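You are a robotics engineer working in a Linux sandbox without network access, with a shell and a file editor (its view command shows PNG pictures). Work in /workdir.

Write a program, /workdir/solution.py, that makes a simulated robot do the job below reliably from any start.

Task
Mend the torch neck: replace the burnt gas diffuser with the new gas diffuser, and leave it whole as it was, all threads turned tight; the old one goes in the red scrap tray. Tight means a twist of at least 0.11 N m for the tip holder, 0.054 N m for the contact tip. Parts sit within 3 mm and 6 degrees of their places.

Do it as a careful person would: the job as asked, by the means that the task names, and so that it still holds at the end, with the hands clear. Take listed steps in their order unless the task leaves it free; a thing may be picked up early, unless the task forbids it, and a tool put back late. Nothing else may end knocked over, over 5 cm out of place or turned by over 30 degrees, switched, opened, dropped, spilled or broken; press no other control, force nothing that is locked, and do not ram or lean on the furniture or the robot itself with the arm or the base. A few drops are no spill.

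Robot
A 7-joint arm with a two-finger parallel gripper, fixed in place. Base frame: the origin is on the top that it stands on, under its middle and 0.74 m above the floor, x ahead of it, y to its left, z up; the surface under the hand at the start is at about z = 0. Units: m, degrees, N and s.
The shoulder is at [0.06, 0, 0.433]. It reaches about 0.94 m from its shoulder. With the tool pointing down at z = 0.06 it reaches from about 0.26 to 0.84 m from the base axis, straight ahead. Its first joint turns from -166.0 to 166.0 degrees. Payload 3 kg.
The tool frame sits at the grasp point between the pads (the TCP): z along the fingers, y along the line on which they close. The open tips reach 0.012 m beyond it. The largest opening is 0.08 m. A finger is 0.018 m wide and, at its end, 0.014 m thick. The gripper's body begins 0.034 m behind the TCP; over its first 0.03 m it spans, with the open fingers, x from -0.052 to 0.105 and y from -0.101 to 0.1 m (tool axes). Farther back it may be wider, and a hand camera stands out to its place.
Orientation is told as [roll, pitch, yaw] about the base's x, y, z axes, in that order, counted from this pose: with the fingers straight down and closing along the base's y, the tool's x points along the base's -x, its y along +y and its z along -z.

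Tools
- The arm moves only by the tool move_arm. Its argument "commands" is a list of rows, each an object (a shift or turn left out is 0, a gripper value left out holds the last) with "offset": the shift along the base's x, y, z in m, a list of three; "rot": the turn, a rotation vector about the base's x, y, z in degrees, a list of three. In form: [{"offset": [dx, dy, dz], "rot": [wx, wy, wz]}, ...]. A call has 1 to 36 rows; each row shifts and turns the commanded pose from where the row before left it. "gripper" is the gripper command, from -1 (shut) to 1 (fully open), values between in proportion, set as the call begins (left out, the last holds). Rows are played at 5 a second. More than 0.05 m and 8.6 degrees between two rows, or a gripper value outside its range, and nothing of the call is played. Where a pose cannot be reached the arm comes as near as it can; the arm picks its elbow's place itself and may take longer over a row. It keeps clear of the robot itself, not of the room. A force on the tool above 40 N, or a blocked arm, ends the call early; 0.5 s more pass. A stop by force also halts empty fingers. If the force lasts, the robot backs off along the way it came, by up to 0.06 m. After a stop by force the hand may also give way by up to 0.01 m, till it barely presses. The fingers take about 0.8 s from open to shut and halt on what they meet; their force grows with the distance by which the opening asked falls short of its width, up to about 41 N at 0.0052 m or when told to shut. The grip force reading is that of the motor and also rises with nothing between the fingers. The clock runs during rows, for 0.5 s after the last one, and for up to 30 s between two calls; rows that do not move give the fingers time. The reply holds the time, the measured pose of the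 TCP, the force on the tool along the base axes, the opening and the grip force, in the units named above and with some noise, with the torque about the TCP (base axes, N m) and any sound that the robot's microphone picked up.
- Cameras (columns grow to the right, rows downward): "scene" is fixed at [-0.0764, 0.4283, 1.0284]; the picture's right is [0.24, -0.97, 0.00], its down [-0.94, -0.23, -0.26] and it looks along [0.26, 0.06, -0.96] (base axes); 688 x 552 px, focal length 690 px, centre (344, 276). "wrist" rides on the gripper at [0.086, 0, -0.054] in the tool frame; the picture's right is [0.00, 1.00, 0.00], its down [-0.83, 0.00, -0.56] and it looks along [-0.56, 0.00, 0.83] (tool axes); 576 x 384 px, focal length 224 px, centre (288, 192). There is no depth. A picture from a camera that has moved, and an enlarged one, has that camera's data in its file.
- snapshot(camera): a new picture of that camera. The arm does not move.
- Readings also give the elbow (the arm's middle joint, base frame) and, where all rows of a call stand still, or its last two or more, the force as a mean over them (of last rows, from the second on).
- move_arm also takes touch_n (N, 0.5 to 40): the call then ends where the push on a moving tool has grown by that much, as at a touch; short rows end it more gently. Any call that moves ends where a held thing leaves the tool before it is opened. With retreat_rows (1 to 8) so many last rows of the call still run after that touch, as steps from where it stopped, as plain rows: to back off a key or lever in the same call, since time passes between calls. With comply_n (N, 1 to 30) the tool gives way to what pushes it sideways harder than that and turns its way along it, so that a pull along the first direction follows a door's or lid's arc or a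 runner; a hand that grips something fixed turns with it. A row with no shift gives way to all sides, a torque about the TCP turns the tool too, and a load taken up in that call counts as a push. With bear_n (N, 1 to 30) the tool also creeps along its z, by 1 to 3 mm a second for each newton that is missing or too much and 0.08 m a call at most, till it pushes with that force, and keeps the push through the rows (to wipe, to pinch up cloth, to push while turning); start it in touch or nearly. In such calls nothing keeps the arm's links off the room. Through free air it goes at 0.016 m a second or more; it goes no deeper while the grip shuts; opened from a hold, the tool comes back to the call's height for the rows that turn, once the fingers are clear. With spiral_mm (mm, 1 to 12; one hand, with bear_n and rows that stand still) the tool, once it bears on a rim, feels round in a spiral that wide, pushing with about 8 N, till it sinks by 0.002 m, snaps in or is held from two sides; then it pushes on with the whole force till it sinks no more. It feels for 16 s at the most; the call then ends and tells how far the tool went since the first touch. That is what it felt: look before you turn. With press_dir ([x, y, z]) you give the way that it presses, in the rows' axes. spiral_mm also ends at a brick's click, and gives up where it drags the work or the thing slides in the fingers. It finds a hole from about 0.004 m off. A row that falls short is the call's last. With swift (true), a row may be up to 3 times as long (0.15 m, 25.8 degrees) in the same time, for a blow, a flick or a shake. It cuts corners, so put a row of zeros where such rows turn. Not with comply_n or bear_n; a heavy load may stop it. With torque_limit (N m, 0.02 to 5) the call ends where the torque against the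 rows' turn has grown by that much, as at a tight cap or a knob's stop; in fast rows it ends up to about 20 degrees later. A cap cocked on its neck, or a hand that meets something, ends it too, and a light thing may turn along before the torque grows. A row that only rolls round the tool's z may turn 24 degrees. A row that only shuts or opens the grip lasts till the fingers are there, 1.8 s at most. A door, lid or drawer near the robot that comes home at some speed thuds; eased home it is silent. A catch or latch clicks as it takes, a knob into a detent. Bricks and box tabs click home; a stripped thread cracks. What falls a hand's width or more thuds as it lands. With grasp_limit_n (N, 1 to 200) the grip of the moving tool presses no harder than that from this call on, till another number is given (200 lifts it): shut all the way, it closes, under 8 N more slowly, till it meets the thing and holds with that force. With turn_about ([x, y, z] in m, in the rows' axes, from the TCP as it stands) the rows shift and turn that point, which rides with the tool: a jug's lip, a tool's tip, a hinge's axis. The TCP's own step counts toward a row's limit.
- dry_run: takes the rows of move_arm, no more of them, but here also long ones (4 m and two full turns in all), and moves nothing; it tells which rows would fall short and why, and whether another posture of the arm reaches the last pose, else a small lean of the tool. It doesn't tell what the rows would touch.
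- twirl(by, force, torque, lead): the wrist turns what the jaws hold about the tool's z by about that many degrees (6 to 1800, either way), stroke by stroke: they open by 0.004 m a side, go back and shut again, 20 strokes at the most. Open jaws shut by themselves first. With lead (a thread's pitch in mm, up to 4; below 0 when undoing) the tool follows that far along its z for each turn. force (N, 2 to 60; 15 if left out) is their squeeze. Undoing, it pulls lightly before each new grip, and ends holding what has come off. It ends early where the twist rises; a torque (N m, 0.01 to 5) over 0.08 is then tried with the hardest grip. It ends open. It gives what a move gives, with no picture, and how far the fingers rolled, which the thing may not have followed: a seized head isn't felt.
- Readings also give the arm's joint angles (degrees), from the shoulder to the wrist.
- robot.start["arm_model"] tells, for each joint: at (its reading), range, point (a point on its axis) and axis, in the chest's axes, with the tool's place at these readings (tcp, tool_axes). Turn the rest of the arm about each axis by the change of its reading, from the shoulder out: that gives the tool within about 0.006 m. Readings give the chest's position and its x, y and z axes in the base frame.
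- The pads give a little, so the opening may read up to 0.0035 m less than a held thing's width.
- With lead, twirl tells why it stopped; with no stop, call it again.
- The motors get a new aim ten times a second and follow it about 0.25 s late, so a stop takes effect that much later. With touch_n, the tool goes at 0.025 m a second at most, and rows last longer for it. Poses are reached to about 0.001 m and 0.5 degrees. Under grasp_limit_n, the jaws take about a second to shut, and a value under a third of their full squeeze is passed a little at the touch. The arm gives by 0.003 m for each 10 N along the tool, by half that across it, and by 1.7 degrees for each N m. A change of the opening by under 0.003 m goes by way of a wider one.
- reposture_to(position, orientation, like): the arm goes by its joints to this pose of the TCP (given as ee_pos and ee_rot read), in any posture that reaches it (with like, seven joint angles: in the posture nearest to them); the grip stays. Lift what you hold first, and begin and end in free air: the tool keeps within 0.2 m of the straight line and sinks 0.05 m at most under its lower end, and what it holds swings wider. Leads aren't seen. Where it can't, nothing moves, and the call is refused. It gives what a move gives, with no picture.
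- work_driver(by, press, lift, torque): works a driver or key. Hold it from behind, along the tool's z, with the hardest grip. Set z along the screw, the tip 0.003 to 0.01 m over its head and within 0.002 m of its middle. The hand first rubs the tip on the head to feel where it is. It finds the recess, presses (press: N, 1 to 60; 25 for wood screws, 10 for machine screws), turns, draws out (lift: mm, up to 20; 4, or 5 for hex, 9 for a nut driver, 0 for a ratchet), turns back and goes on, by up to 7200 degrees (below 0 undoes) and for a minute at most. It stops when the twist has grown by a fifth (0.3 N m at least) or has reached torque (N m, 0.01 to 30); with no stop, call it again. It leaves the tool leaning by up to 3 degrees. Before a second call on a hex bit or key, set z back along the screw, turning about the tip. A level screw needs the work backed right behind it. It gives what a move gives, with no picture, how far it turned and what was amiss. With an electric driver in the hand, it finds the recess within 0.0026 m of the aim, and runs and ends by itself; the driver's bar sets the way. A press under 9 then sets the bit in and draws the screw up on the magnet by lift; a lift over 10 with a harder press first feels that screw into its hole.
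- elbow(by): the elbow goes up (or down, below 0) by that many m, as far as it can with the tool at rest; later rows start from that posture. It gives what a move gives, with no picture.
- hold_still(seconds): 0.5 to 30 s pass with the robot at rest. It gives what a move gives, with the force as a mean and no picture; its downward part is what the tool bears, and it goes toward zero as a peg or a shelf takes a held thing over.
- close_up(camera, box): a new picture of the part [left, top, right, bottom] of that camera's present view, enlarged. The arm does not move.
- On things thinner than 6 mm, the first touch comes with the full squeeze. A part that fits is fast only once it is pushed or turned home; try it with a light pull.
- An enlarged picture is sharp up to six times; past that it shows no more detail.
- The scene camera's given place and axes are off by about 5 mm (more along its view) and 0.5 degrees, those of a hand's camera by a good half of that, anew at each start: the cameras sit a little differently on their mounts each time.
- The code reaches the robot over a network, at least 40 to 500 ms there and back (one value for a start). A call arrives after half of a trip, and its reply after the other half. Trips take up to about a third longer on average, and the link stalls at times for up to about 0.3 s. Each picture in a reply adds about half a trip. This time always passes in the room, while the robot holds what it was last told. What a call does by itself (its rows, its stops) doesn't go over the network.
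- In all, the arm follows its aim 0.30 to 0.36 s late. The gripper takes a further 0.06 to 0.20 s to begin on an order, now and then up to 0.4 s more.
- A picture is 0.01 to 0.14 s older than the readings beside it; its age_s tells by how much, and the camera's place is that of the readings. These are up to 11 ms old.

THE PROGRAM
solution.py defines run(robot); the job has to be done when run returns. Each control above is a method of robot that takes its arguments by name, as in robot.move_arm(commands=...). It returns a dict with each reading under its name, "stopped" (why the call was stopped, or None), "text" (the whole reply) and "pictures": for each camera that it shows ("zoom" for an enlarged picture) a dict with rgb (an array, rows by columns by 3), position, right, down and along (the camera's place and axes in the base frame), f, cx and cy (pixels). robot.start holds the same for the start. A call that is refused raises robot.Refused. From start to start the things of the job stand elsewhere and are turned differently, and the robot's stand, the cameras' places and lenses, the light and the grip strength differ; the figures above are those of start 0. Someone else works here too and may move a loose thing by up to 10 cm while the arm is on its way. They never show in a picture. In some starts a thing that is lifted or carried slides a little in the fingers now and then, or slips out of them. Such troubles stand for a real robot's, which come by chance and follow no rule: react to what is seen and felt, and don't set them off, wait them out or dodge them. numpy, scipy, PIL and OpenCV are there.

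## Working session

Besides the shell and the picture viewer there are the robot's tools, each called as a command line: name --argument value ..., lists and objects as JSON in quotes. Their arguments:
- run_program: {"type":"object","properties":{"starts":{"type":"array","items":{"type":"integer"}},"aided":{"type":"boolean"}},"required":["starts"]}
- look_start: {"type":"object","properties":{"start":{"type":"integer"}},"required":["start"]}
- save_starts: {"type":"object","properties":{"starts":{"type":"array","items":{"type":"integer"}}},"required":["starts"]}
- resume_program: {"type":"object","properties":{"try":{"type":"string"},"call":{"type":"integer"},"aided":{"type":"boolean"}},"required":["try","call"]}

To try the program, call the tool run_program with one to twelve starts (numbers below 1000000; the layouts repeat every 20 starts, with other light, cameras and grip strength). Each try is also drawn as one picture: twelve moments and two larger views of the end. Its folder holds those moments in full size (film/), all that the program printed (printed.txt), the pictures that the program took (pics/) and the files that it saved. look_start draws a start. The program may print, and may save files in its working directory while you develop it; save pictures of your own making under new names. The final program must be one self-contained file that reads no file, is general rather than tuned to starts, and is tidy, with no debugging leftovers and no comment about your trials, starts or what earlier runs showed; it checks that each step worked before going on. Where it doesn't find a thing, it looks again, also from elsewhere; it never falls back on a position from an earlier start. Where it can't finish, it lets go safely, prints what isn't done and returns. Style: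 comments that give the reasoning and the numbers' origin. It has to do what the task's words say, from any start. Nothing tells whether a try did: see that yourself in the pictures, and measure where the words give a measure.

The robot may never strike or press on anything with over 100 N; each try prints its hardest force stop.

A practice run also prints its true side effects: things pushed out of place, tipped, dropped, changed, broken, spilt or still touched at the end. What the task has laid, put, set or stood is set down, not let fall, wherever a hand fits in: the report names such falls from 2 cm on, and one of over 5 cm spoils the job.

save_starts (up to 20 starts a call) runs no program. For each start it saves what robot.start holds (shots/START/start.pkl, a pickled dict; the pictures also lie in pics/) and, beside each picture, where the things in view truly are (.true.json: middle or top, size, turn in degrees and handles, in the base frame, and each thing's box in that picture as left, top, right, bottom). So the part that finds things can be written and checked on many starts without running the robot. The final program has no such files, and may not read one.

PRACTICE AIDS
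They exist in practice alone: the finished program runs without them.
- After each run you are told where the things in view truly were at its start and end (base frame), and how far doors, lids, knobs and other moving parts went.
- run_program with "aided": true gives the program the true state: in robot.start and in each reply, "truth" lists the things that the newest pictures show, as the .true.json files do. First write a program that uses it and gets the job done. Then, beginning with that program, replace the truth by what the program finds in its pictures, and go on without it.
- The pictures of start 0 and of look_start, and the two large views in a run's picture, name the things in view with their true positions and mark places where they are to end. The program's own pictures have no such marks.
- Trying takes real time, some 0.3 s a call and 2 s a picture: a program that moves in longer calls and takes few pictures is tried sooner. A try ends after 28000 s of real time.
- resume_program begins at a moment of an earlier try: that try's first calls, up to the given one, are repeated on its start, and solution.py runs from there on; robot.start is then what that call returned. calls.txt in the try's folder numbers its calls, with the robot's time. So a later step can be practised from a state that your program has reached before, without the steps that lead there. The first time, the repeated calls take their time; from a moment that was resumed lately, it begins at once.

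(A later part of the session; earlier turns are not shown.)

```bash
cd /workdir/work/src && cat a_head.py c_arm.py d_room.py
```

```text
"""Mend a torch neck: swap its burnt gas diffuser for the new one.

From the bottom up, the torch's upright stem carries the diffuser, a spatter ring, the tip holder (on a thread, with
the contact tip screwed into it) and, over them all, the nozzle (a push fit). The robot stands the nozzle, the holder
and the ring on the bench, sets the burnt diffuser into the scrap tray, and builds the torch up again with the new one.

Big things are found by their colours, the parts by matching their outlines to the edges in the hand camera's
pictures. Each part is looked at before it is taken from the bench, while it is held and after it is put; when it is
not as expected, it is set down or searched for, and its step starts over. A part that has fallen is stood up again,
after a shove into the open if it lies hemmed in. Units are m, degrees and N.
"""
from collections import Counter, namedtuple
from functools import cached_property, lru_cache, partial
from itertools import chain, groupby, islice, product, takewhile

import cv2
import numpy as np
from scipy.spatial import ConvexHull
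from scipy.spatial.transform import Rotation

UP = np.array([0.0, 0.0, 1.0])


class Trouble(Exception):
    """A step did not work; the caller may look again and retry."""


class Jolt(Trouble):
    """The robot stopped a call at its force limit."""


class Failure(Exception):
    """A step cannot be done."""


def heading(degrees):
    """The level unit vector at this angle from the base's x."""
    return np.array([np.cos(np.radians(degrees)), np.sin(np.radians(degrees)), 0.0])


def bearing(vector):
    return float(np.degrees(np.arctan2(vector[1], vector[0])))


def wrap(degrees):
    return (degrees + 180.0) % 360.0 - 180.0


def unit(vector):
    return vector / np.linalg.norm(vector, axis=-1, keepdims=True)


def cross(a, b):
    """As numpy's, for two single vectors and ten times as fast."""
    return np.array([a[1] * b[2] - a[2] * b[1], a[2] * b[0] - a[0] * b[2], a[0] * b[1] - a[1] * b[0]])


def at_height(point, z):
    return np.array([point[0], point[1], z], float)


def spin(degrees):
    return Rotation.from_euler('z', degrees, degrees=True).as_matrix()


def box(*values):
    """All combinations of these xs, ys and zs; of two each, they are a box's corners."""
    return np.array(list(product(*values)), float)


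def cost_of(option):
    return option[0]


def cheapest(options):
    """The things of a list of options (cost, thing), in the order of their costs."""
    return [thing for _, thing in sorted(options, key=cost_of)]


# ---------------------------------------------------------------- the arm

SHOULDER = np.array([0.06, 0.0, 0.433])
TOOL_DOWN = np.diag([-1.0, 1.0, -1.0])
# From the arm's model: the wrist's centre lies 0.207 m behind the TCP and 0.088 m aside; upper arm and forearm
# are 0.327 and 0.393 m long, the latter cranked by 12 degrees. The elbow's stops leave 0.20 to 0.72 m between
# shoulder and wrist; keep inside that.
WRIST_BACK, WRIST_ASIDE, UPPER_ARM, FOREARM, CRANK = 0.207, 0.088, 0.327, 0.393, np.radians(12)
WRIST_NEAREST, WRIST_FARTHEST = 0.235, 0.690
# The last joint reads about (bearing of the TCP - yaw) and runs from -209 to 119 degrees: so yaw - bearing may
# lie in this range, with a reserve for the elbow's swing.
YAW_RANGE = (-105.0, 195.0)
# As stated for the robot: the fingertips' reach beyond the TCP, and the rows in one call.
FINGER_REACH, MOST_ROWS = 0.012, 36
# The thinnest thing gripped reads 0.008 m, so jaws that read less than this are empty.
EMPTY = 0.006


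@lru_cache(maxsize=4096)
def tool_axes(roll, pitch, yaw):
    return Rotation.from_euler('xyz', [roll, pitch, yaw], degrees=True).as_matrix() @ TOOL_DOWN


class Pose(namedtuple('Pose', 'p yaw pitch roll', defaults=(0.0, 0.0))):
    """A place of the TCP with a yaw that counts whole turns. Pitch is the lean about the jaws' closing line."""

    @property
    def axes(self):
        return tool_axes(self.roll, self.pitch, self.yaw)

    def moved(self, shift):
        return self._replace(p=self.p + shift)

    def at_height(self, z):
        return self._replace(p=at_height(self.p, z))

    def backed(self, distance):
        return self.moved(-distance * self.axes[:, 2])

    def towards(self, other, share):
        return Pose(*(a + (b - a) * share for a, b in zip(self, other)))

    def resembles(self, other):
        """Whether the two are within 0.02 m and about 20 degrees."""
        return np.linalg.norm(self.p - other.p) < 0.02 and abs(self.axes - other.axes).max() < 0.35


def line(start, end, step=0.04, turn=8.0):
    """The poses of a straight move, one a row; a row may shift 0.05 m and turn 8.6 degrees at the most."""
    angle = np.hypot(abs(end.yaw - start.yaw) + abs(end.roll - start.roll), end.pitch - start.pitch)
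    count = int(np.ceil(max(np.linalg.norm(end.p - start.p) / step, angle / turn, 1)))
    return [start.towards(end, (i + 1) / count) for i in range(count)]


def wrist_frame(pose):
    """The wrist's centre, the forearm's axis and the axis of the wrist's hinge, with the elbow upright. The hinge
    is square to forearm and tool, and the centre square to it beside the tool: two rounds settle that."""
    along = pose.axes[:, 2]
    flange = pose.p - WRIST_BACK * along
    hinge = heading(bearing(flange - SHOULDER) + 90)
    for _ in range(2):
        out = flange - WRIST_ASIDE * unit(cross(along, hinge)) - SHOULDER
        span, left = np.linalg.norm(out), heading(bearing(out) + 90)
        dip = CRANK + np.arccos(min((span ** 2 + FOREARM ** 2 - UPPER_ARM ** 2) / (2 * span * FOREARM), 1))
        forearm = (np.cos(dip) * out + np.sin(dip) * cross(left, out)) / span
        hinge = unit(cross(forearm, along))
        hinge *= np.copysign(1, hinge @ left)
    return flange - WRIST_ASIDE * cross(along, hinge), forearm, hinge


def turns_wrist_over(pose):
    """Whether the fingers point outwards beyond the forearm, or within 9 degrees of that."""
    wrist, forearm, _ = wrist_frame(pose)
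    return cross(forearm, pose.axes[:, 2]) @ heading(bearing(wrist - SHOULDER) + 90) < np.sin(np.radians(9))


def overreach(pose):
    """How far the wrist lies beyond (+) or short of (-) its comfortable range."""
    span = np.linalg.norm(wrist_frame(pose)[0] - SHOULDER)
    return span - np.clip(span, WRIST_NEAREST, WRIST_FARTHEST)


def within_reach(pose):
    """The pose, shifted to or from the base as far as the reach needs."""
    outward = heading(bearing(pose.p - SHOULDER))
    for _ in range(8):
        excess = overreach(pose)
        if abs(excess) < 0.0005:
            break
        pose = pose.moved(-excess * outward)
    return pose


def yaws_like(yaw, point, period=360.0):
    """All yaws, equal to this one but for whole periods, that the last joint allows at that point."""
    low, high = bearing(point - SHOULDER) + np.array(YAW_RANGE)
    return np.arange(low + (yaw - low) % period, high, period)


class Arm:
    """Moves the tool and keeps account of the commanded pose, which the robot does not tell."""

    def __init__(self, robot):
        self.robot = robot
        self.reply = robot.start
        self.holding = False
        self.opening = self.width
        self.take_over()

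    @property
    def axes(self):
        return tool_axes(*self.reply['ee_rot'])

    @property
    def p(self):
        return np.array(self.reply['ee_pos'], float)

    @property
    def width(self):
        return self.reply['grip_width']

    @property
    def twisted(self):
        """Whether upper arm or forearm has rolled about a quarter turn from the posture with the elbow upright."""
        joints = self.reply['joint angles']
        return abs(joints[2]) > 80 or abs(joints[4]) > 100

    def take_over(self):
        """After a call that ended early, the commanded pose is where the tool is. The last joint tells which
        whole turn the yaw is in."""
        roll, pitch, yaw = self.reply['ee_rot']
        about = bearing(self.p - SHOULDER) - self.reply['joint angles'][6]
        self.aim = Pose(self.p, about + wrap(yaw - about), pitch, roll)
        self.arrivals = 1

    def rows(self, poses):
        return [{'offset': (pose.p - before.p).tolist(),
                 'rot': Rotation.from_matrix(pose.axes @ before.axes.T).as_rotvec(degrees=True).tolist()}
                for before, pose in zip([self.aim] + poses, poses)]

    def play(self, poses, **options):
        """Plays the poses; tells whether a touch or a twist ended them early."""
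        for first in range(0, len(poses), MOST_ROWS):
            batch = poses[first:first + MOST_ROWS]
            self.reply = self.robot.move_arm(commands=self.rows(batch), **options)
            stop, fell_short = self.reply['stopped'] or '', 'out of reach' in self.reply['text']
            self.aim = batch[-1]
            if stop or fell_short or 'bear_n' in options:
                self.take_over()
            if self.holding and (self.width < EMPTY or 'left the tool' in stop):
                self.holding = False
                raise Trouble('it slipped out of the fingers')
            if 'passed its limit' in stop:
                raise Jolt('the force on the hand was too high')
            if stop and ('touch_n' in options or 'torque_limit' in options or 'bear_n' in options):
                return True
            if stop or fell_short:
                raise Trouble(stop or 'the arm fell short')
        return False

    def go(self, pose, step=0.04, turn=8.0, rest=0, **options):
        return self.play(line(self.aim, pose, step, turn) + [pose] * rest, **options)

    def shift(self, dz, **options):
        return self.go(self.aim.moved(dz * UP), **options)

    def arrive(self, path):
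        """Plays a path through free air, seeing to the elbow after each 35 degrees of lean, which swing it up to
        0.08 m aside; but the robot turns its wrist over and back in time only if it gets the path in one piece.
        The tool then rests within some 0.5 mm of its command, on either side: the mean of these misses is the error
        of the account."""
        pitch, leg_lean = self.aim.pitch, np.inf if any(map(turns_wrist_over, path)) else 35
        for number, leg in groupby(path + path[-1:], lambda pose: abs(pose.pitch - pitch) // leg_lean):
            if number:
                self.raise_elbow()
            self.play(list(leg))
        self.arrivals += 1
        self.aim = self.aim.moved((self.p - self.aim.p) / min(self.arrivals, 10))

    def make_up_height(self):
        """The arm may stick 0.0015 m over or under its command: this commands the rest of the way."""
        wanted, self.aim = self.aim, self.aim.at_height(self.p[2])
        self.go(wanted, rest=1)

    def open(self, width):
        self.holding, self.opening = False, width
        self.play([self.aim], gripper=float(np.clip(width / 0.04 - 1, -1, 1)))

    def shut(self):
        """First slowly, under 8 N, so as to flick nothing away; then with the full force. That is as high as the
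        robot's force limit, so squeezing a fixed part may end the call, and so may a part that settles between the
        pads: the jaws are then told once more. Their width tells what they have got."""
        self.play([self.aim], gripper=-1.0, grasp_limit_n=7)
        try:
            self.play([self.aim], gripper=-1.0, grasp_limit_n=200)
        except Trouble:
            self.play([self.aim], gripper=-1.0)

    def give_way(self):
        """Takes the side load off the tool: the arm gives 0.00015 m for each newton across it."""
        self.go(self.aim.moved(0.00015 * at_height(self.reply['force'], 0.0)))

    def can_play(self, poses):
        """Asks the robot whether a path is within its joints' range and clear of its own body."""
        picked = [poses[i] for i in np.unique(np.linspace(0, len(poses) - 1, MOST_ROWS).round().astype(int))]
        try:
            return 'fall short' not in self.robot.dry_run(commands=self.rows(picked))['text']
        except self.robot.Refused:
            return False

    def raise_elbow(self):
        """The elbow drifts aside as the tool turns, while the plans count on its being upright; up to 0.08 m of
        that shifts the wrist by 0.03 m at most."""
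        left = heading(bearing(wrist_frame(self.aim)[0] - SHOULDER) + 90)
        if abs((self.reply['elbow'] - SHOULDER) @ left) > 0.08:
            self.reply = self.robot.elbow(by=0.3)
            self.take_over()

    def reposture(self, pose):
        """Goes by the joints to a downward pose high over the bench, with the elbow upright; tells whether it could."""
        turn = bearing(pose.p - SHOULDER)
        try:
            self.reply = self.robot.reposture_to(position=pose.p.tolist(), orientation=[0, 0, wrap(pose.yaw)],
                                                 like=[turn, 0, 0, 110, 0, 70, turn - pose.yaw])
        except self.robot.Refused:
            return False
        self.take_over()
        return True


# ---------------------------------------------------------------- keeping clear

class Solid:
    """A convex obstacle."""

    def __init__(self, corners):
        self.planes = np.unique(ConvexHull(corners).equations.round(6), axis=0)
        self.low, self.high = corners.min(axis=0), corners.max(axis=0)

    def distance(self, points):
        """Distance outside the solid; at its edges it comes out somewhat too small, which is the safe side."""
        return (self.planes[:, :3] @ points.T + self.planes[:, 3:]).max(axis=0)


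def placed(corners, origin, yaw):
    return corners @ spin(yaw).T + at_height(origin, 0.0)


# The robot's pedestal with its foot and its post, as measured in the scene pictures.
PEDESTAL = [Solid(box((-0.18, 0.155), (-0.135, 0.225), (0.0, 0.1))),
            Solid(box((-0.1, 0.14), (-0.1, 0.1), (0.1, 0.5))),
            Solid(box((-0.2, -0.12), (0.14, 0.22), (0.1, 1.2)))]


def grid(xs, ys, zs, step=0.014):
    """Points that fill a box."""
    return box(*(np.linspace(a, b, int(np.ceil(abs(b - a) / step)) + 1) for a, b in (xs, ys, zs)))


def shell(xs, ys, zs, step=0.009):
    """Points on the front (+z) and the sides of a box, too close for the torch's stem to pass between."""
    points = grid(xs, ys, zs, step)
    return points[(points == points.max(axis=0)).any(axis=1) | (points == points.min(axis=0))[:, :2].any(axis=1)]


# The hand in tool axes, as measured in the scene camera's pictures: palm, the box beside it, the camera, its stalk,
# the handle over the palm and the round wrist. All reach far back, to cover the way in along the fingers too.
HAND = np.vstack([shell((-0.022, 0.022), (-0.102, 0.102), (-0.034, -0.13)),
                  shell((-0.054, -0.022), (-0.017, 0.017), (-0.046, -0.13)),
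                  shell((0.074, 0.11), (-0.014, 0.014), (-0.052, -0.14)),
                  shell((0.022, 0.074), (-0.006, 0.006), (-0.07, -0.14)),
                  shell((-0.038, 0.038), (-0.088, -0.025), (-0.113, -0.18)),
                  [0.046 * heading(angle) - back * UP for angle in range(0, 360, 12)
                   for back in np.arange(0.11, 0.25, 0.012)]])


@lru_cache(maxsize=64)
def finger_points(opening):
    """The fingers in tool axes: 0.018 m wide, 0.014 m thick at their ends and twice that at the palm."""
    inner = opening / 2
    finger = np.vstack([grid((-0.009, 0.009), (inner, inner + 0.014), (FINGER_REACH, -0.008), 0.009),
                        grid((-0.011, 0.011), (inner + 0.004, inner + 0.022), (-0.02, -0.02), 0.009),
                        grid((-0.011, 0.011), (inner + 0.008, inner + 0.028), (-0.03, -0.03), 0.009)])
    return np.vstack([finger, finger * [1, -1, 1]])


# Wrist and forearm, with z along the forearm and y along the hinge: 0.06 m thick about both axes, with a bulge to
# 0.135 m on the left.
FOREARM_SHELL = shell((-0.06, 0.06), (-0.06, 0.135), (0.06, -0.22), 0.014)


def forearm_points(pose):
    wrist, forearm, hinge = wrist_frame(pose)
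    return wrist + FOREARM_SHELL @ [cross(hinge, forearm), hinge, forearm]


def gap(points, solids):
    """The least distance of the points from the solids; more than 0.04 m is of no interest."""
    points = np.asfortranarray(points)
    low, high = points.min(axis=0) - 0.04, points.max(axis=0) + 0.04
    return min([0.04] + [solid.distance(points).min() for solid in solids
                         if all(solid.low < high) and all(solid.high > low)])


def in_view(point, eye, solids):
    """Whether no solid is at the point or hides it from the eye."""
    return gap(np.linspace(point, eye, 100), solids + PEDESTAL) > 0


def hand_gap(pose, solids):
    """The least distance of palm, camera and forearm from the bench and the solids."""
    hand, forearm = HAND @ pose.axes.T + pose.p, forearm_points(pose)
    return min(hand[:, 2].min(), forearm[:, 2].min(), gap(hand, solids + PEDESTAL), gap(forearm, solids))


def finger_gap(pose, opening, solids):
    return gap(finger_points(opening) @ pose.axes.T + pose.p, solids + PEDESTAL)


# Paths keep this clear of everything. A long part can slide down by 0.03 m before its end leaves the pads, so a
# load is lifted by the sum of both before it travels.
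CLEARANCE, SLIDE = 0.015, 0.03
LIFT = CLEARANCE + SLIDE


def route(arm, goal, solids, load):
    """Up, across and down to the goal, at the lowest height where hand and load (points in tool axes) stay clear.
    Up and down, and across only if there is no other way, it will do that they stay as clear as at the path's ends."""
    def clearance(pose):
        carried = load @ pose.axes.T
        ends = pose.p + np.vstack([finger_points(arm.width) @ pose.axes.T, carried, carried - SLIDE * UP])
        return min(hand_gap(pose, solids), ends[:, 2].min(), gap(ends, solids + PEDESTAL))

    # A load travels at 0.1 m/s, half the usual speed, so that it would not roll far if it fell.
    start, step = arm.aim, 0.02 if len(load) else 0.04
    up, down = (min(CLEARANCE, clearance(end)) for end in (start, goal))
    for across in sorted({CLEARANCE, min(up, down)}, reverse=True):
        for height in np.arange(min(start.p[2], goal.p[2]), 0.5, 0.02):
            high = [end.at_height(max(height, end.p[2])) for end in (start, goal)]
            legs = [(start, high[0], up), (*high, across), (high[1], goal, down)]
            if all(clearance(within_reach(pose)) > least - 0.001 for a, b, least in legs for pose in line(a, b, 0.02)):
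                # The arm follows 0.3 s late: a row of rest keeps it from cutting a corner.
                poses = [within_reach(pose) for a, b, _ in legs for pose in line(a, b, step) + [b]]
                path = [start]
                for pose in poses[:-2] + [goal]:
                    path += line(path[-1], pose, 0.048, 8.2)
                return path[1:]
    return None
```

```bash
cd /workdir/work/src && sed -n 1,300p f_job.py
```

```text
# ---------------------------------------------------------------- the job

# The holder's thread: 1.25 mm a turn, four turns deep. A stroke is whole sixths of a turn, to meet the flats again.
PITCH, THREAD_DEPTH, STROKE = 0.00125, 0.005, 240.0
# Twice the six strokes that it takes.
MOST_STROKES = 12
# After a stop by torque the wrist springs back 3 degrees and takes the thread along; the pads take up 2 more.
SPRING_BACK = 5.0
# Room between jaw and part when open.
JAW_PLAY = 0.006
# The contact tip's width, and the TCP's height over the holder's foot at which the pads meet only the tip.
TIP_WIDTH, TIP_GRIP = 0.0115, 0.042
# A shove this long takes a part from the torch's neck to beyond its plate.
SHOVE = 0.07
# The arm's stated reach is 0.02 m more than its comfortable one. Down at the bench, most of that may be used.
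STRETCH = 0.015


def crowding(pose, width, solids, play=JAW_PLAY):
    """A cost for the arm's stretch, and for what the hand and the fingers, open for that width or shut on it, lack
    of a comfortable clearance; None if they would touch or the arm could not get there and lift from there."""
    stretch = overreach(pose)
    fingers = min(finger_gap(pose, opening, solids) for opening in {width, width + 2 * play})
    if fingers < 0.0005 or not 0 <= stretch < STRETCH or overreach(pose.moved(LIFT * UP)):
        return None
    hand = hand_gap(pose, solids)
    return 500 * stretch + 3000 * (max(0.012 - hand, 0) + 2 * max(0.005 - fingers, 0)) if hand > 0.003 else None


def standing_lean(part, hold):
    """The lean nearest to upright at which hand and camera clear the bench, if the part then stays up."""
    for tilt in range(0, part.steady + 1, 5):
        pitch = hold.lean - tilt * np.sign(hold.lean)
        heights = Pose(None, 0.0, pitch).axes[2]
        if (HAND @ heights).min() - (part.points(hold) @ heights).min() > 0.005 and abs(pitch) < 80:
            return pitch
    return None


class Mender(Workplace):
    """Handles the parts. While one is in the hand, it is held, and hold tells how."""

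    def __init__(self, robot):
        super().__init__(robot)
        self.tries = 0

    # ---- gripping and letting go

    def open_for(self, width):
        self.arm.open(width + 2 * JAW_PLAY)

    def grip(self, part):
        """Shuts the jaws on the part. The pads' give and the holder's corners make the width vary by 0.0025 m;
        a lying part may be caught where it is thinner."""
        arm = self.arm
        arm.shut()
        part.known = False
        if not (part.width - 0.003 if stands(part) else EMPTY) < arm.width < part.span(arm.axes) + 0.003:
            raise Trouble(f'the jaws did not get the {part.name}')
        self.held, self.hold, arm.holding = part, part.hold_in(arm.p, arm.axes), True
        part.searches, part.missed_at = 0, []

    def release(self):
        arm, part = self.arm, self.held
        part.rests(self.held_foot(), arm.axes @ self.hold.axis)
        self.held = self.hold = None
        self.open_for(part.width)

    def check_hold(self):
        """Looks at the held part. A slide of under 0.006 m is taken up by feeling for the touch; after a longer
        one, or a swing that the part would not right by itself, the way has to be planned anew."""
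        arm, part, before = self.arm, self.held, self.hold
        picture = Picture(self.robot.snapshot(camera='wrist')['pictures']['wrist'], arm.axes @ self.camera_error)
        seen = part.fit_held(picture, arm.p, arm.axes, before)
        hold = Hold((seen.foot - arm.p) @ arm.axes * [1, 0, 1], unit(seen.axis @ arm.axes * [1, 0, 1]))
        slide = abs(hold.foot @ hold.axis - before.foot @ before.axis)
        if seen.score > GOOD_MATCH and (slide > 0.006 or abs(hold.lean - before.lean) > part.steady + 3):
            self.hold = hold
            raise Trouble(f'the {part.name} has slid in the fingers')

    def holding_pose(self, foot, yaw):
        """The downward pose that puts the held part's foot there."""
        pose = Pose(foot, yaw)
        return pose.moved(-pose.axes @ self.hold.foot)

    def held_foot(self):
        return self.arm.p + self.arm.axes @ self.hold.foot

    # ---- taking parts from the bench

    def tip_heights(self, part):
        """How low the fingertips may go: to 0.0015 m over the part's floor, or over a higher one beside it if they
        then still reach down to a lying part's axis, or 0.006 m below a standing part's top."""
        middle = part.middle(part)
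        floor, highest = self.floor(middle), part.foot[2] + part.height - 0.006 if stands(part) else middle[2]
        return 0.0015 + np.array([floor] + [slab.high[2] for slab in SLABS if floor < slab.high[2] < highest - 0.001])

    def grip_poses(self, part, turned, heights):
        """Places for the hand, turned like that, with their costs."""
        tips = (finger_points(part.span(turned.axes) + 2 * JAW_PLAY) @ turned.axes[2]).min()
        grips = (part.grip,) if stands(part) else part.lying_grips
        asides = (0, -0.003, 0.003) if stands(part) or part.short else (0,)
        for height, along, aside in product(heights, grips, asides):
            point = part.foot + along * part.axis + aside * heading(turned.yaw)
            pose = turned._replace(p=at_height(point, max(point[2], height - tips)))
            yield 1000 * (abs(aside) + 3 * (height - heights[0])) + AWKWARD * (along != grips[0]), pose

    def lead_in(self, part, pose):
        """The pose from which the part is looked at before that grasp."""
        return pose.backed(VIEW_GAP + max(part.height - part.grip, 0) * stands(part))

    def grasp_cost(self, part, pose, solids):
        """A standing part is best gripped upright; a lying one with a lean towards its top end, so that the opposite
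        lean stands it up, and failing that anyhow, to be laid down in the open."""
        skew = abs(part.axis @ pose.axes[:, 1])
        if stands(part):
            cost = AWKWARD * bool(pose.pitch or pose.roll) + abs(pose.pitch) / 2
        else:
            lean, by_its_ends = standing_lean(part, part.hold_in(pose.p, pose.axes)), skew > np.sqrt(0.5)
            cost = CLUMSY + abs(pose.pitch) / 2 if lean is None or by_its_ends else abs(lean) / 2
        blind = not in_view(part.middle(part), self.lead_in(part, pose).p + pose.axes @ self.camera, solids)
        return cost + 60 * skew + DOUBTFUL * blind + self.turning_cost(pose.yaw)

    def grasps(self, part, orientations):
        """Options for gripping the part: the best one for each of these orientations."""
        solids, itself, heights, options = self.solids(part), [Solid(part.points(part))], self.tip_heights(part), []
        for turned in orientations:
            found = []
            for cost, pose in self.grip_poses(part, turned, heights):
                crowded = crowding(pose, part.span(pose.axes), solids)
                if crowded is not None and hand_gap(pose, itself) > 0.002:
                    found.append((cost + crowded + self.grasp_cost(part, pose, solids), pose))
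                    if not crowded:
                        break
            options += sorted(found, key=cost_of)[:1]
        return options

    def all_grasps(self, part):
        """A part may be gripped with a lean if it is far off or hemmed in. The jaws turn it square as they shut, so
        they may be rolled a little to a short standing one, and askew to a lying one. A short one that lies may also
        be taken by its ends: it then comes down lying again, but in the open."""
        leans = [(pitch, 0) for pitch in range(-30, 51, 10 if stands(part) else 5)]
        yaws = yaws_like(self.square_yaw(part), part.foot, 10)
        if stands(part):
            leans += [(0, roll) for roll in (10, -10, 15, -15) if part.short]
        else:
            skews = abs(wrap(2 * (yaws - bearing(part.axis)))) / 2
            fitting = (skews < 20) | (skews > 65) if part.short else skews < 35
            yaws = [*yaws_like(bearing(part.axis), part.foot, 180), *yaws[fitting]]
        return self.grasps(part, [Pose(None, yaw, *lean) for yaw, lean in product(yaws, leans)])

    def take_from_bench(self, part, grasps):
        """Looks at the part from just above, since it may have been moved meanwhile, and grips it if it is there."""
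        arm, foot, axis = self.arm, part.foot, part.axis
        self.open_for(part.width)
        pose = self.approach(grasps, partial(self.lead_in, part))
        self.look_closely(part)
        if part.short and part.axis @ axis < 0:
            # Ring and diffuser look the same from both ends.
            part.foot, part.axis = part.foot + part.height * part.axis, -part.axis
        if not part.known or part.axis @ axis < 0.9 or np.linalg.norm(part.foot - foot) > 0.015:
            part.known = False
            raise Trouble(f'the {part.name} is not where it was')
        turn = 0.0 if stands(part) else wrap(bearing(part.axis) - bearing(axis))
        poses = cheapest(self.grasps(part, [pose._replace(yaw=pose.yaw + turn)]))
        if not poses:
            raise Trouble(f'the {part.name} needs another grip')
        self.open_for(part.span(poses[0].axes))
        arm.go(self.lead_in(part, poses[0]).backed(-0.01))
        if arm.go(poses[0], step=0.004, rest=1, touch_n=5) and np.linalg.norm(arm.p - poses[0].p) > 0.003:
            raise Trouble(f'the fingers met something beside the {part.name}')
        self.grip(part)
        arm.go(arm.aim.backed(LIFT), step=0.01)
        self.tries = 0

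    def shoving_poses(self, part, side, way, opening):
        """Options for setting the fingertips down 0.004 m behind the part, with a flat face towards that side,
        such that they can go that way."""
        solids, itself, options = self.solids(part), [Solid(part.points(part))], []
        middle = part.middle(part)
        behind = middle + (((part.points(part) - middle) @ heading(side)).min() - 0.018 - opening / 2) * heading(side)
        for yaw, pitch, aside, height in product(yaws_like(side + 90, middle, 180 if opening else 90),
                                                 range(-30, 51, 10), (0, -0.006, 0.006), self.tip_heights(part)):
            pose = Pose(behind + aside * heading(side + 90), yaw, pitch).backed(FINGER_REACH)
            pose = pose.at_height(height - (finger_points(0.0) @ pose.axes[2]).min())
            costs = list(takewhile(lambda cost: cost is not None,
                                   (crowding(pose.moved(step * way / 4), opening, solids, 0.0) for step in range(5))))
            if len(costs) == 5 and min(hand_gap(pose, itself), finger_gap(pose, opening, itself)) > 0.002 \
                    and not self.mishaps_at(pose):
                options.append((max(costs) + 1000 * (height + abs(aside)) + self.turning_cost(yaw), pose))
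        return options

    def shove(self, part):
        """Pushes a hemmed-in part towards the open bench; tells whether there was room for that. By their friction
        the fingers can take it along 30 degrees aslant, as off a wall. Close to the torch's stem, the middle of the
        hand is too bulky: there it pushes wide open, with the back of one finger."""
        arm, solids, goals = self.arm, self.solids(part), self.parking_places()[:60]
        low = self.under(part.middle(part)) + 0.003 * UP
        sides = self.square_yaw(part) + np.arange(0, 360, 30)
        if not stands(part) and not part.short:
            sides = [*sides[::3], *bearing(part.axis) + np.arange(0, 360, 90)]
        pushes = [(side, length * heading(side + slant))
                  for side, slant, length in product(sides, (0, 30, -30), (SHOVE, SHOVE / 2))]
        for side, way in sorted(pushes, key=lambda push: np.linalg.norm(goals - low - push[1], axis=1).min()):
            options = {opening: self.shoving_poses(part, side, way, opening) for opening in (0.0, 0.08)
                       if in_view(low, low + way, solids)}
            if any(options.values()):
                break
        else:
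            return False
        arm.open(cheapest([(cost, opening) for opening in options for cost, _ in options[opening]])[0])
        pose = self.approach(options[arm.opening], partial(self.lead_in, part))
        self.shunned.append(pose)
        part.known = False
        if not arm.go(pose, step=0.004, rest=1, touch_n=5):
            arm.go(pose.moved(way), step=0.004, rest=1, touch_n=8)
        arm.go(arm.aim.backed(LIFT), step=0.01)
        self.open_for(part.width)
        return True

    # ---- setting parts down

    def settings(self, place, pitches, cost):
        """Options for setting the held part down with its middle over that place; the first pitch is the best."""
        part, solids, options = self.held, self.solids(), []
        lowest = np.vstack([self.load, finger_points(part.width)])
        for yaw, pitch in product(yaws_like(self.arm.aim.yaw, place, 20), pitches):
            pose = Pose(self.under(place), yaw, pitch)
            pose = pose.moved(-at_height(pose.axes @ part.middle(self.hold), (lowest @ pose.axes[2]).min()))
            crowded = crowding(pose.moved(0.001 * UP), part.width, solids)
            if crowded is not None:
                options.append((cost + crowded + self.turning_cost(yaw) + abs(pitch - pitches[0]) / 2, pose))
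        return options

    def feel_down(self, pose):
        """Feels down at 0.01 m/s, which overshoots a touch by about 10 N: to 0.012 m under that pose, and on while
        palm and camera clear the bench. Tells whether it touched down; 0.012 m too early, it has met something else."""
        lowest = min(pose.p[2] - 0.012, max(0.003 - (HAND @ pose.axes[2]).min(), 0.0))
        return self.arm.go(pose.at_height(lowest), step=0.002, touch_n=3) and self.arm.p[2] - pose.p[2] < 0.012

    def lower(self, pose):
        """Sets the held part down, and sees where it is."""
        arm, part = self.arm, self.held
        if not self.feel_down(pose):
            # The part may not sit in the fingers as it seemed to: at the worst, it hangs down from them by its end.
            self.hold = Hold(part.height * UP, -UP)
            raise Trouble(f'the {part.name} did not touch down where it should')
        self.release()
        arm.go(arm.aim.at_height(part.points(part)[:, 2].max() + VIEW_GAP), step=0.02, rest=1)
        if not self.look_closely(part):
            self.search(part)

    def parking_places(self):
        """Bare bench near the torch and in easy reach, best first: 0.05 m from everything for the fingers, 0.12 m
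        from anything tall for the palm, and 0.15 m from wherever the palm has to come down later."""
        places = patch(self.torch, 0.4, 0.02)
        places = np.column_stack([places, np.zeros(len(places))])
        around = places[:, None] + np.array([0.05 * heading(angle) for angle in range(0, 360, 45)])
        bare = np.max([picture.at(picture.colours['bench'], around) for picture, _ in self.overviews], axis=0)
        span = np.linalg.norm((places - SHOULDER)[:, :2], axis=1)
        places = places[(bare.min(axis=1) > 0.5) & (span > 0.36) & (span < 0.66)]
        solids = self.solids() + PEDESTAL
        room = [solid.distance(places + 0.003 * UP) - 0.05 for solid in solids]
        room += [solid.distance(places + 0.05 * UP) - 0.12 for solid in solids if solid.high[2] > 0.04]
        room += [np.linalg.norm(places[:, :2] - other[:2], axis=1) - 0.15
                 for other in [self.places[TRAY]] + [part.foot for part in self.parts if part.known]]
        cost = np.linalg.norm(places - self.torch, axis=1) - 5 * np.minimum(np.min(room, axis=0), 0)
        return places[np.argsort(cost)]

    def carry_to_parking(self):
        """Goes over a parking place and gives the pose that stands the held part there; if the grip does not allow
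        that, the one that lays it down, top end to the robot."""
        part, hold, options = self.held, self.hold, []
        lean = standing_lean(part, hold)
        pitches = (hold.lean - 90 * np.sign(hold.lean)) * np.array([1, 0.7, 0.4]) if lean is None else [lean]
        for rank, place in enumerate(self.parking_places()[:60:12]):
            options += [(cost + 30 * (pose.axes @ hold.axis) @ unit(place), pose)
                        for cost, pose in self.settings(place, pitches, 3 * rank)]
        pose = self.approach(options, lambda pose: pose.moved(LIFT * UP))
        self.check_hold()
        return pose

    def park(self):
        part = self.held
        self.lower(self.carry_to_parking())
        return self.on_bench(part)

    def find_tray(self):
        """Looks for the tray from where the hand is, and else from above; under the hand, half of it is hidden."""
        last = self.places[TRAY]
        for picture, _ in chain([(self.snap(), None)], self.overviews_round(at_height(last, 0.0))):
            pose, score = TRAY.find([picture], last, 0.2)
            if score > 0.2:
                return pose
        raise Failure('the scrap tray is not to be seen')

    def tray_settings(self):
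        """Options for setting the held part down in the tray: in its middle, or off it or leaning if that is far.
        A lean gains reach but lowers the forearm onto the torch, so the steps have to be fine."""
        tray, options = self.places[TRAY], []
```

```bash
cd /workdir/work/src && sed -n 300,580p f_job.py
```

```text
        tray, options = self.places[TRAY], []
        lean = self.hold.lean if abs(self.hold.lean) < 45 else self.arm.aim.pitch
        pitches = lean + np.array(sorted(range(-24, 25, 6), key=abs))
        for offset in grid((-0.03, 0.03), (-0.015, 0.015), (0, 0), 0.015):
            options += self.settings(placed(offset, tray, tray[2]), pitches, 500 * np.linalg.norm(offset))
        return options

    def scrap(self):
        """Sets the held part down in the tray, after a look from 0.11 m at where the tray is now."""
        self.approach(self.tray_settings(), lambda pose: pose.moved(0.11 * UP))
        self.places[TRAY] = self.find_tray()
        self.lower(self.approach(self.tray_settings(), lambda pose: pose.moved(LIFT * UP)))
        return self.in_tray(self.burnt)

    # ---- work on the torch

    def clear_height(self):
        """The height of what is on the torch."""
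        return max([STEM_TOP] + [part.foot[2] + part.height for part in self.parts if self.on_torch(part)])

    def first_yaw(self, yaw):
        """The lowest yaw over the torch that is whole sixths of a turn from this one."""
        return yaws_like(yaw, self.torch, 60)[0]

    def regrip(self, yaw, undone=THREAD_DEPTH):
        """Opens, rolls to that yaw and grips the holder again. However the pads have slid, it rests no more than
        that far over its seat."""
        arm, holder = self.arm, self.holder
        self.release()
        holder.rests(at_height(self.torch, np.clip(holder.foot[2], holder.seat, holder.seat + undone)))
        pose = Pose(holder.foot + holder.grip * UP, arm.aim.yaw)
        arm.play([pose] + line(pose, pose._replace(yaw=yaw), turn=24))
        self.grip(holder)

    def screw(self, degrees, pace, press=0.0, **options):
        """Turns the holder about the torch's axis by pace degrees a row, following its thread; tells whether a
        twist stopped it. After a jolt, the next stroke carries on."""
        arm, foot = self.arm, at_height(self.torch, self.held_foot()[2] - press)
        turns = np.linspace(0, degrees, int(np.ceil(abs(degrees) / pace)) + 1)
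        poses = [self.holding_pose(foot + turn / 360 * PITCH * UP, arm.aim.yaw + turn) for turn in turns]
        try:
            return arm.play(poses, **options)
        except Jolt:
            return False

    def unscrew(self):
        """Undoes stroke by stroke, until the holder follows a light pull. Of that lift, the arm's sticking and its
        give may take up 0.005 m."""
        arm = self.arm
        first = self.first_yaw(arm.aim.yaw)
        for _ in range(MOST_STROKES):
            self.screw(first + STROKE - arm.aim.yaw, 24)
            height = arm.p[2]
            if not arm.shift(0.008, step=0.001, touch_n=8) and arm.p[2] - height > 0.003:
                return
            self.regrip(first)
        raise Trouble('the tip holder does not come off')

    def take_from_torch(self, part):
        arm = self.arm
        # The holder has two flats square to a yaw of 30 degrees from the torch's plate.
        yaws = [self.first_yaw(self.places[TORCH][2] + 30)] if part is self.holder else \
            yaws_like(arm.aim.yaw, self.torch, 30)
        self.open_for(part.width)
        pose = self.approach([(self.turning_cost(yaw), Pose(part.foot + part.grip * UP, yaw)) for yaw in yaws],
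                             lambda pose: pose.at_height(self.clear_height() + FINGER_REACH + CLEARANCE))
        if arm.go(pose, step=0.005, rest=1, touch_n=8):
            part.known = False
            raise Trouble(f'the fingers met something over the {part.name}')
        if part.short:
            # What lies beneath is just as wide: fingers that reach too low would take it along.
            arm.make_up_height()
        self.grip(part)
        if part is self.holder:
            self.unscrew()
        arm.give_way()
        # Slowly at first: the nozzle's push fit lets go at about 10 N.
        arm.shift(0.012, step=0.002)
        arm.shift(self.clear_height() + LIFT - self.held_foot()[2], step=0.01)

    def thread_on(self, depth, yaws, push=0):
        """Lowers the held part over the stem until its foot is at that height; a push fit gets its push. Where the
        part meets a rim on the way, it feels round for the opening. The lowest rim is 0.006 m over the seat, so a
        part that goes no deeper and is under 0.0045 m short has only slid in the fingers."""
        arm, part, clear = self.arm, self.held, self.clear_height() + LIFT
        pose = self.approach([(self.turning_cost(yaw), self.holding_pose(at_height(self.torch, depth), yaw))
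                              for yaw in yaws], lambda pose: pose.moved((clear - depth) * UP))
        self.check_hold()
        for _ in range(4):
            if not arm.go(arm.aim.at_height(pose.p[2] - 0.01), step=0.002, touch_n=6):
                break
            if push and arm.p[2] - pose.p[2] < 0.012:
                arm.go(arm.aim.at_height(pose.p[2] - 0.01), step=0.001, touch_n=push)
            short = arm.p[2] - pose.p[2]
            if short < 0.0025 or 'snap' in arm.reply['text']:
                return
            arm.play([arm.aim] * 5, bear_n=8, spiral_mm=4)
            if np.linalg.norm((arm.p - pose.p)[:2]) > 0.005:
                break
            if arm.p[2] - pose.p[2] > short - 0.001:
                if short < 0.0045:
                    return
                break
        arm.go(arm.aim.at_height(pose.p[2] + clear - depth), step=0.004)
        raise Trouble(f'the {part.name} does not go on')

    def leave_on_torch(self):
        """Lets go, and tells whether the part is seen on its seat. The pictures tell a height on the torch to
        0.002 m; what is not home is 0.005 m or more too high."""
        part = self.held
        self.release()
        self.arm.go(self.arm.aim.at_height(self.clear_height() + FINGER_REACH + CLEARANCE), step=0.01)
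        self.search(part)
        return self.on_torch(part) and abs(part.foot[2] - part.seat) < 0.003

    def slip_on(self):
        """Puts the held part on its seat; the nozzle snaps home at about 10 N."""
        self.thread_on(self.held.seat, yaws_like(self.arm.aim.yaw, self.torch, 30), 16 * (self.held is self.nozzle))
        return self.leave_on_torch()

    def tighten_holder(self):
        """Turns the seated holder on beyond the 0.11 N m asked for, and tells whether it held against that. The
        torque's noise is 0.02 N m, and the pads slip at about 0.25 N m."""
        tight = False
        for limit in (0.13, 0.18):
            self.regrip(self.first_yaw(self.arm.aim.yaw) + 120, undone=0.0)
            tight |= self.screw(-50, 2, torque_limit=limit)
        self.screw(-SPRING_BACK, 2)
        return tight

    def screw_on(self):
        """Runs the holder in until it seats, and tightens it."""
        highest = bearing(self.torch - SHOULDER) + YAW_RANGE[1]
        self.thread_on(self.holder.seat + THREAD_DEPTH, highest - np.array([10, 35, 60]))
        for stroke in range(MOST_STROKES):
            # The thread takes under a press, and the seat is six strokes in. A stop comes 0.3 s late: slow down for it.
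            if stroke < 5:
                self.screw(-STROKE, 24, press=0.0015 * (stroke == 0))
            elif self.screw(-STROKE, 8, torque_limit=0.06) and self.tighten_holder():
                return self.leave_on_torch()
            self.regrip(self.first_yaw(self.arm.aim.yaw) + STROKE)
        raise Trouble('the tip holder does not get tight')

    def tighten_tip(self):
        """Turns the contact tip on until it holds against twice the 0.054 N m asked for; tells whether it did."""
        arm = self.arm
        self.open_for(TIP_WIDTH)
        point = at_height(self.torch, self.holder.seat + TIP_GRIP)
        pose = self.approach([(abs(turn - 90), Pose(point, bearing(self.torch) + turn)) for turn in (90, 45, 0)],
                             lambda pose: pose.moved(0.04 * UP))
        arm.go(pose, step=0.005, rest=1, touch_n=8)
        arm.shut()
        if abs(arm.width - TIP_WIDTH) > 0.0025:
            raise Trouble('the jaws did not get the contact tip')
        tight = arm.go(pose._replace(yaw=pose.yaw - 70), turn=2, torque_limit=0.11)
        arm.go(arm.aim._replace(yaw=arm.aim.yaw - SPRING_BACK), turn=2)
        self.open_for(TIP_WIDTH)
        arm.shift(0.04, step=0.01)
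        return tight

    # ---- the whole

    def take(self, part):
        """Takes the part from wherever it is, once everything that is still needed is accounted for."""
        for other in (part, self.nozzle, self.holder, self.ring, self.new):
            if not other.known:
                self.search(other)
        if self.on_torch(part):
            self.take_from_torch(part)
            return
        self.tries += 1
        grasps = self.all_grasps(part)
        # Where there is no grasp, or three in a row have failed, the part has to be moved first.
        if (not grasps or self.tries % 4 == 0) and self.shove(part):
            return
        # Or a tall part stands in the palm's way: that one is taken instead, to be parked elsewhere.
        in_the_way = [other for other in (self.nozzle, self.holder) if other is not part and self.on_bench(other)
                      and np.linalg.norm(other.middle(other) - part.foot) < 0.1]
        if grasps:
            self.take_from_bench(part, grasps)
        elif in_the_way:
            self.take_from_bench(in_the_way[0], self.all_grasps(in_the_way[0]))
        else:
            part.known = False
            raise Trouble(f'there is no way to grip the {part.name}')

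    def bring(self, part, put):
        """One round of taking a part and putting it; tells whether it was then seen in its place. A part goes on
        the torch only if it is freshly gripped and upright; otherwise the next round parks it first."""
        to_torch = put in (self.slip_on, self.screw_on)
        if self.held and (to_torch or self.held is not part):
            self.park()
        if not self.held:
            self.take(part)
        return self.held is part and not (to_torch and abs(self.hold.lean) > 3) and put()

    def get_clear(self):
        """Backs off after a trouble, with the part unless it has left the fingers or is on the torch's stem."""
        arm, part = self.arm, self.held
        on_stem = part and self.over_torch(self.held_foot()) and self.held_foot()[2] < self.clear_height()
        if part and (on_stem or not arm.holding):
            self.release()
            part.known = False
            # A fallen part rolls for a while.
            self.robot.hold_still(seconds=3)
        elif not part:
            arm.open(arm.opening)
        path = line(arm.aim, within_reach(arm.aim.moved(LIFT * UP) if self.held else arm.aim.backed(0.06)), 0.01)
        if arm.p[2] < 0.25 and arm.can_play(path):
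            arm.play(path)

    def persist(self, step):
        """Repeats a step until it tells that it is done, getting clear after each trouble. A trouble that has come
        five times is not chance."""
        troubles, troubled = Counter(), False
        for _ in range(20):
            try:
                if troubled:
                    self.get_clear()
                troubled = False
                if step():
                    return
            except (Trouble, self.robot.Refused) as trouble:
                troubles[str(trouble)] += 1
                if troubles[str(trouble)] == 5:
                    raise Failure(trouble) from trouble
                print(f'Trying again: {trouble}.')
                self.shunned.append(self.goal)
                troubled = True
        raise Failure('it went wrong time and again')

    def withdraw(self):
        """Sets down what is still in the hand and takes the hand up, clear of everything."""
        if self.held:
            self.feel_down(self.carry_to_parking())
            self.release()
        self.rise()
        return True

    def steps(self):
        return [('survey the bench', self.survey),
                ('find the new diffuser', partial(self.search, self.new)),
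                ('take the nozzle off', partial(self.bring, self.nozzle, self.park)),
                ('unscrew the tip holder', partial(self.bring, self.holder, self.park)),
                ('take the spatter ring off', partial(self.bring, self.ring, self.park)),
                ('scrap the burnt diffuser', partial(self.bring, self.burnt, self.scrap)),
                ('put the new diffuser on', partial(self.bring, self.new, self.slip_on)),
                ('put the spatter ring on', partial(self.bring, self.ring, self.slip_on)),
                ('screw the tip holder tight', partial(self.bring, self.holder, self.screw_on)),
                ('tighten the contact tip', self.tighten_tip),
                ('push the nozzle on', partial(self.bring, self.nozzle, self.slip_on))]

    def mend(self):
        """Does the steps in their order, and gives the names of those that are not done."""
        undone, steps = [], self.steps()
        for number, (name, step) in enumerate(steps):
            try:
                self.persist(step)
            except Failure as failure:
                print(f'Cannot {name}: {failure}.')
                # The torch can be mended without the burnt diffuser, once that is off; every other step is needed.
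                if 'scrap' not in name or self.on_torch(self.burnt):
                    return undone + [name for name, _ in steps[number:]]
                undone.append(name)
        return undone


def run(robot):
    mender = Mender(robot)
    undone = mender.mend()
    try:
        mender.persist(mender.withdraw)
    except Failure:
        undone.append('take the hand clear')
    print(f'Not done: {"; ".join(undone)}.' if undone else 'The torch is mended and the burnt diffuser is scrapped.')
```

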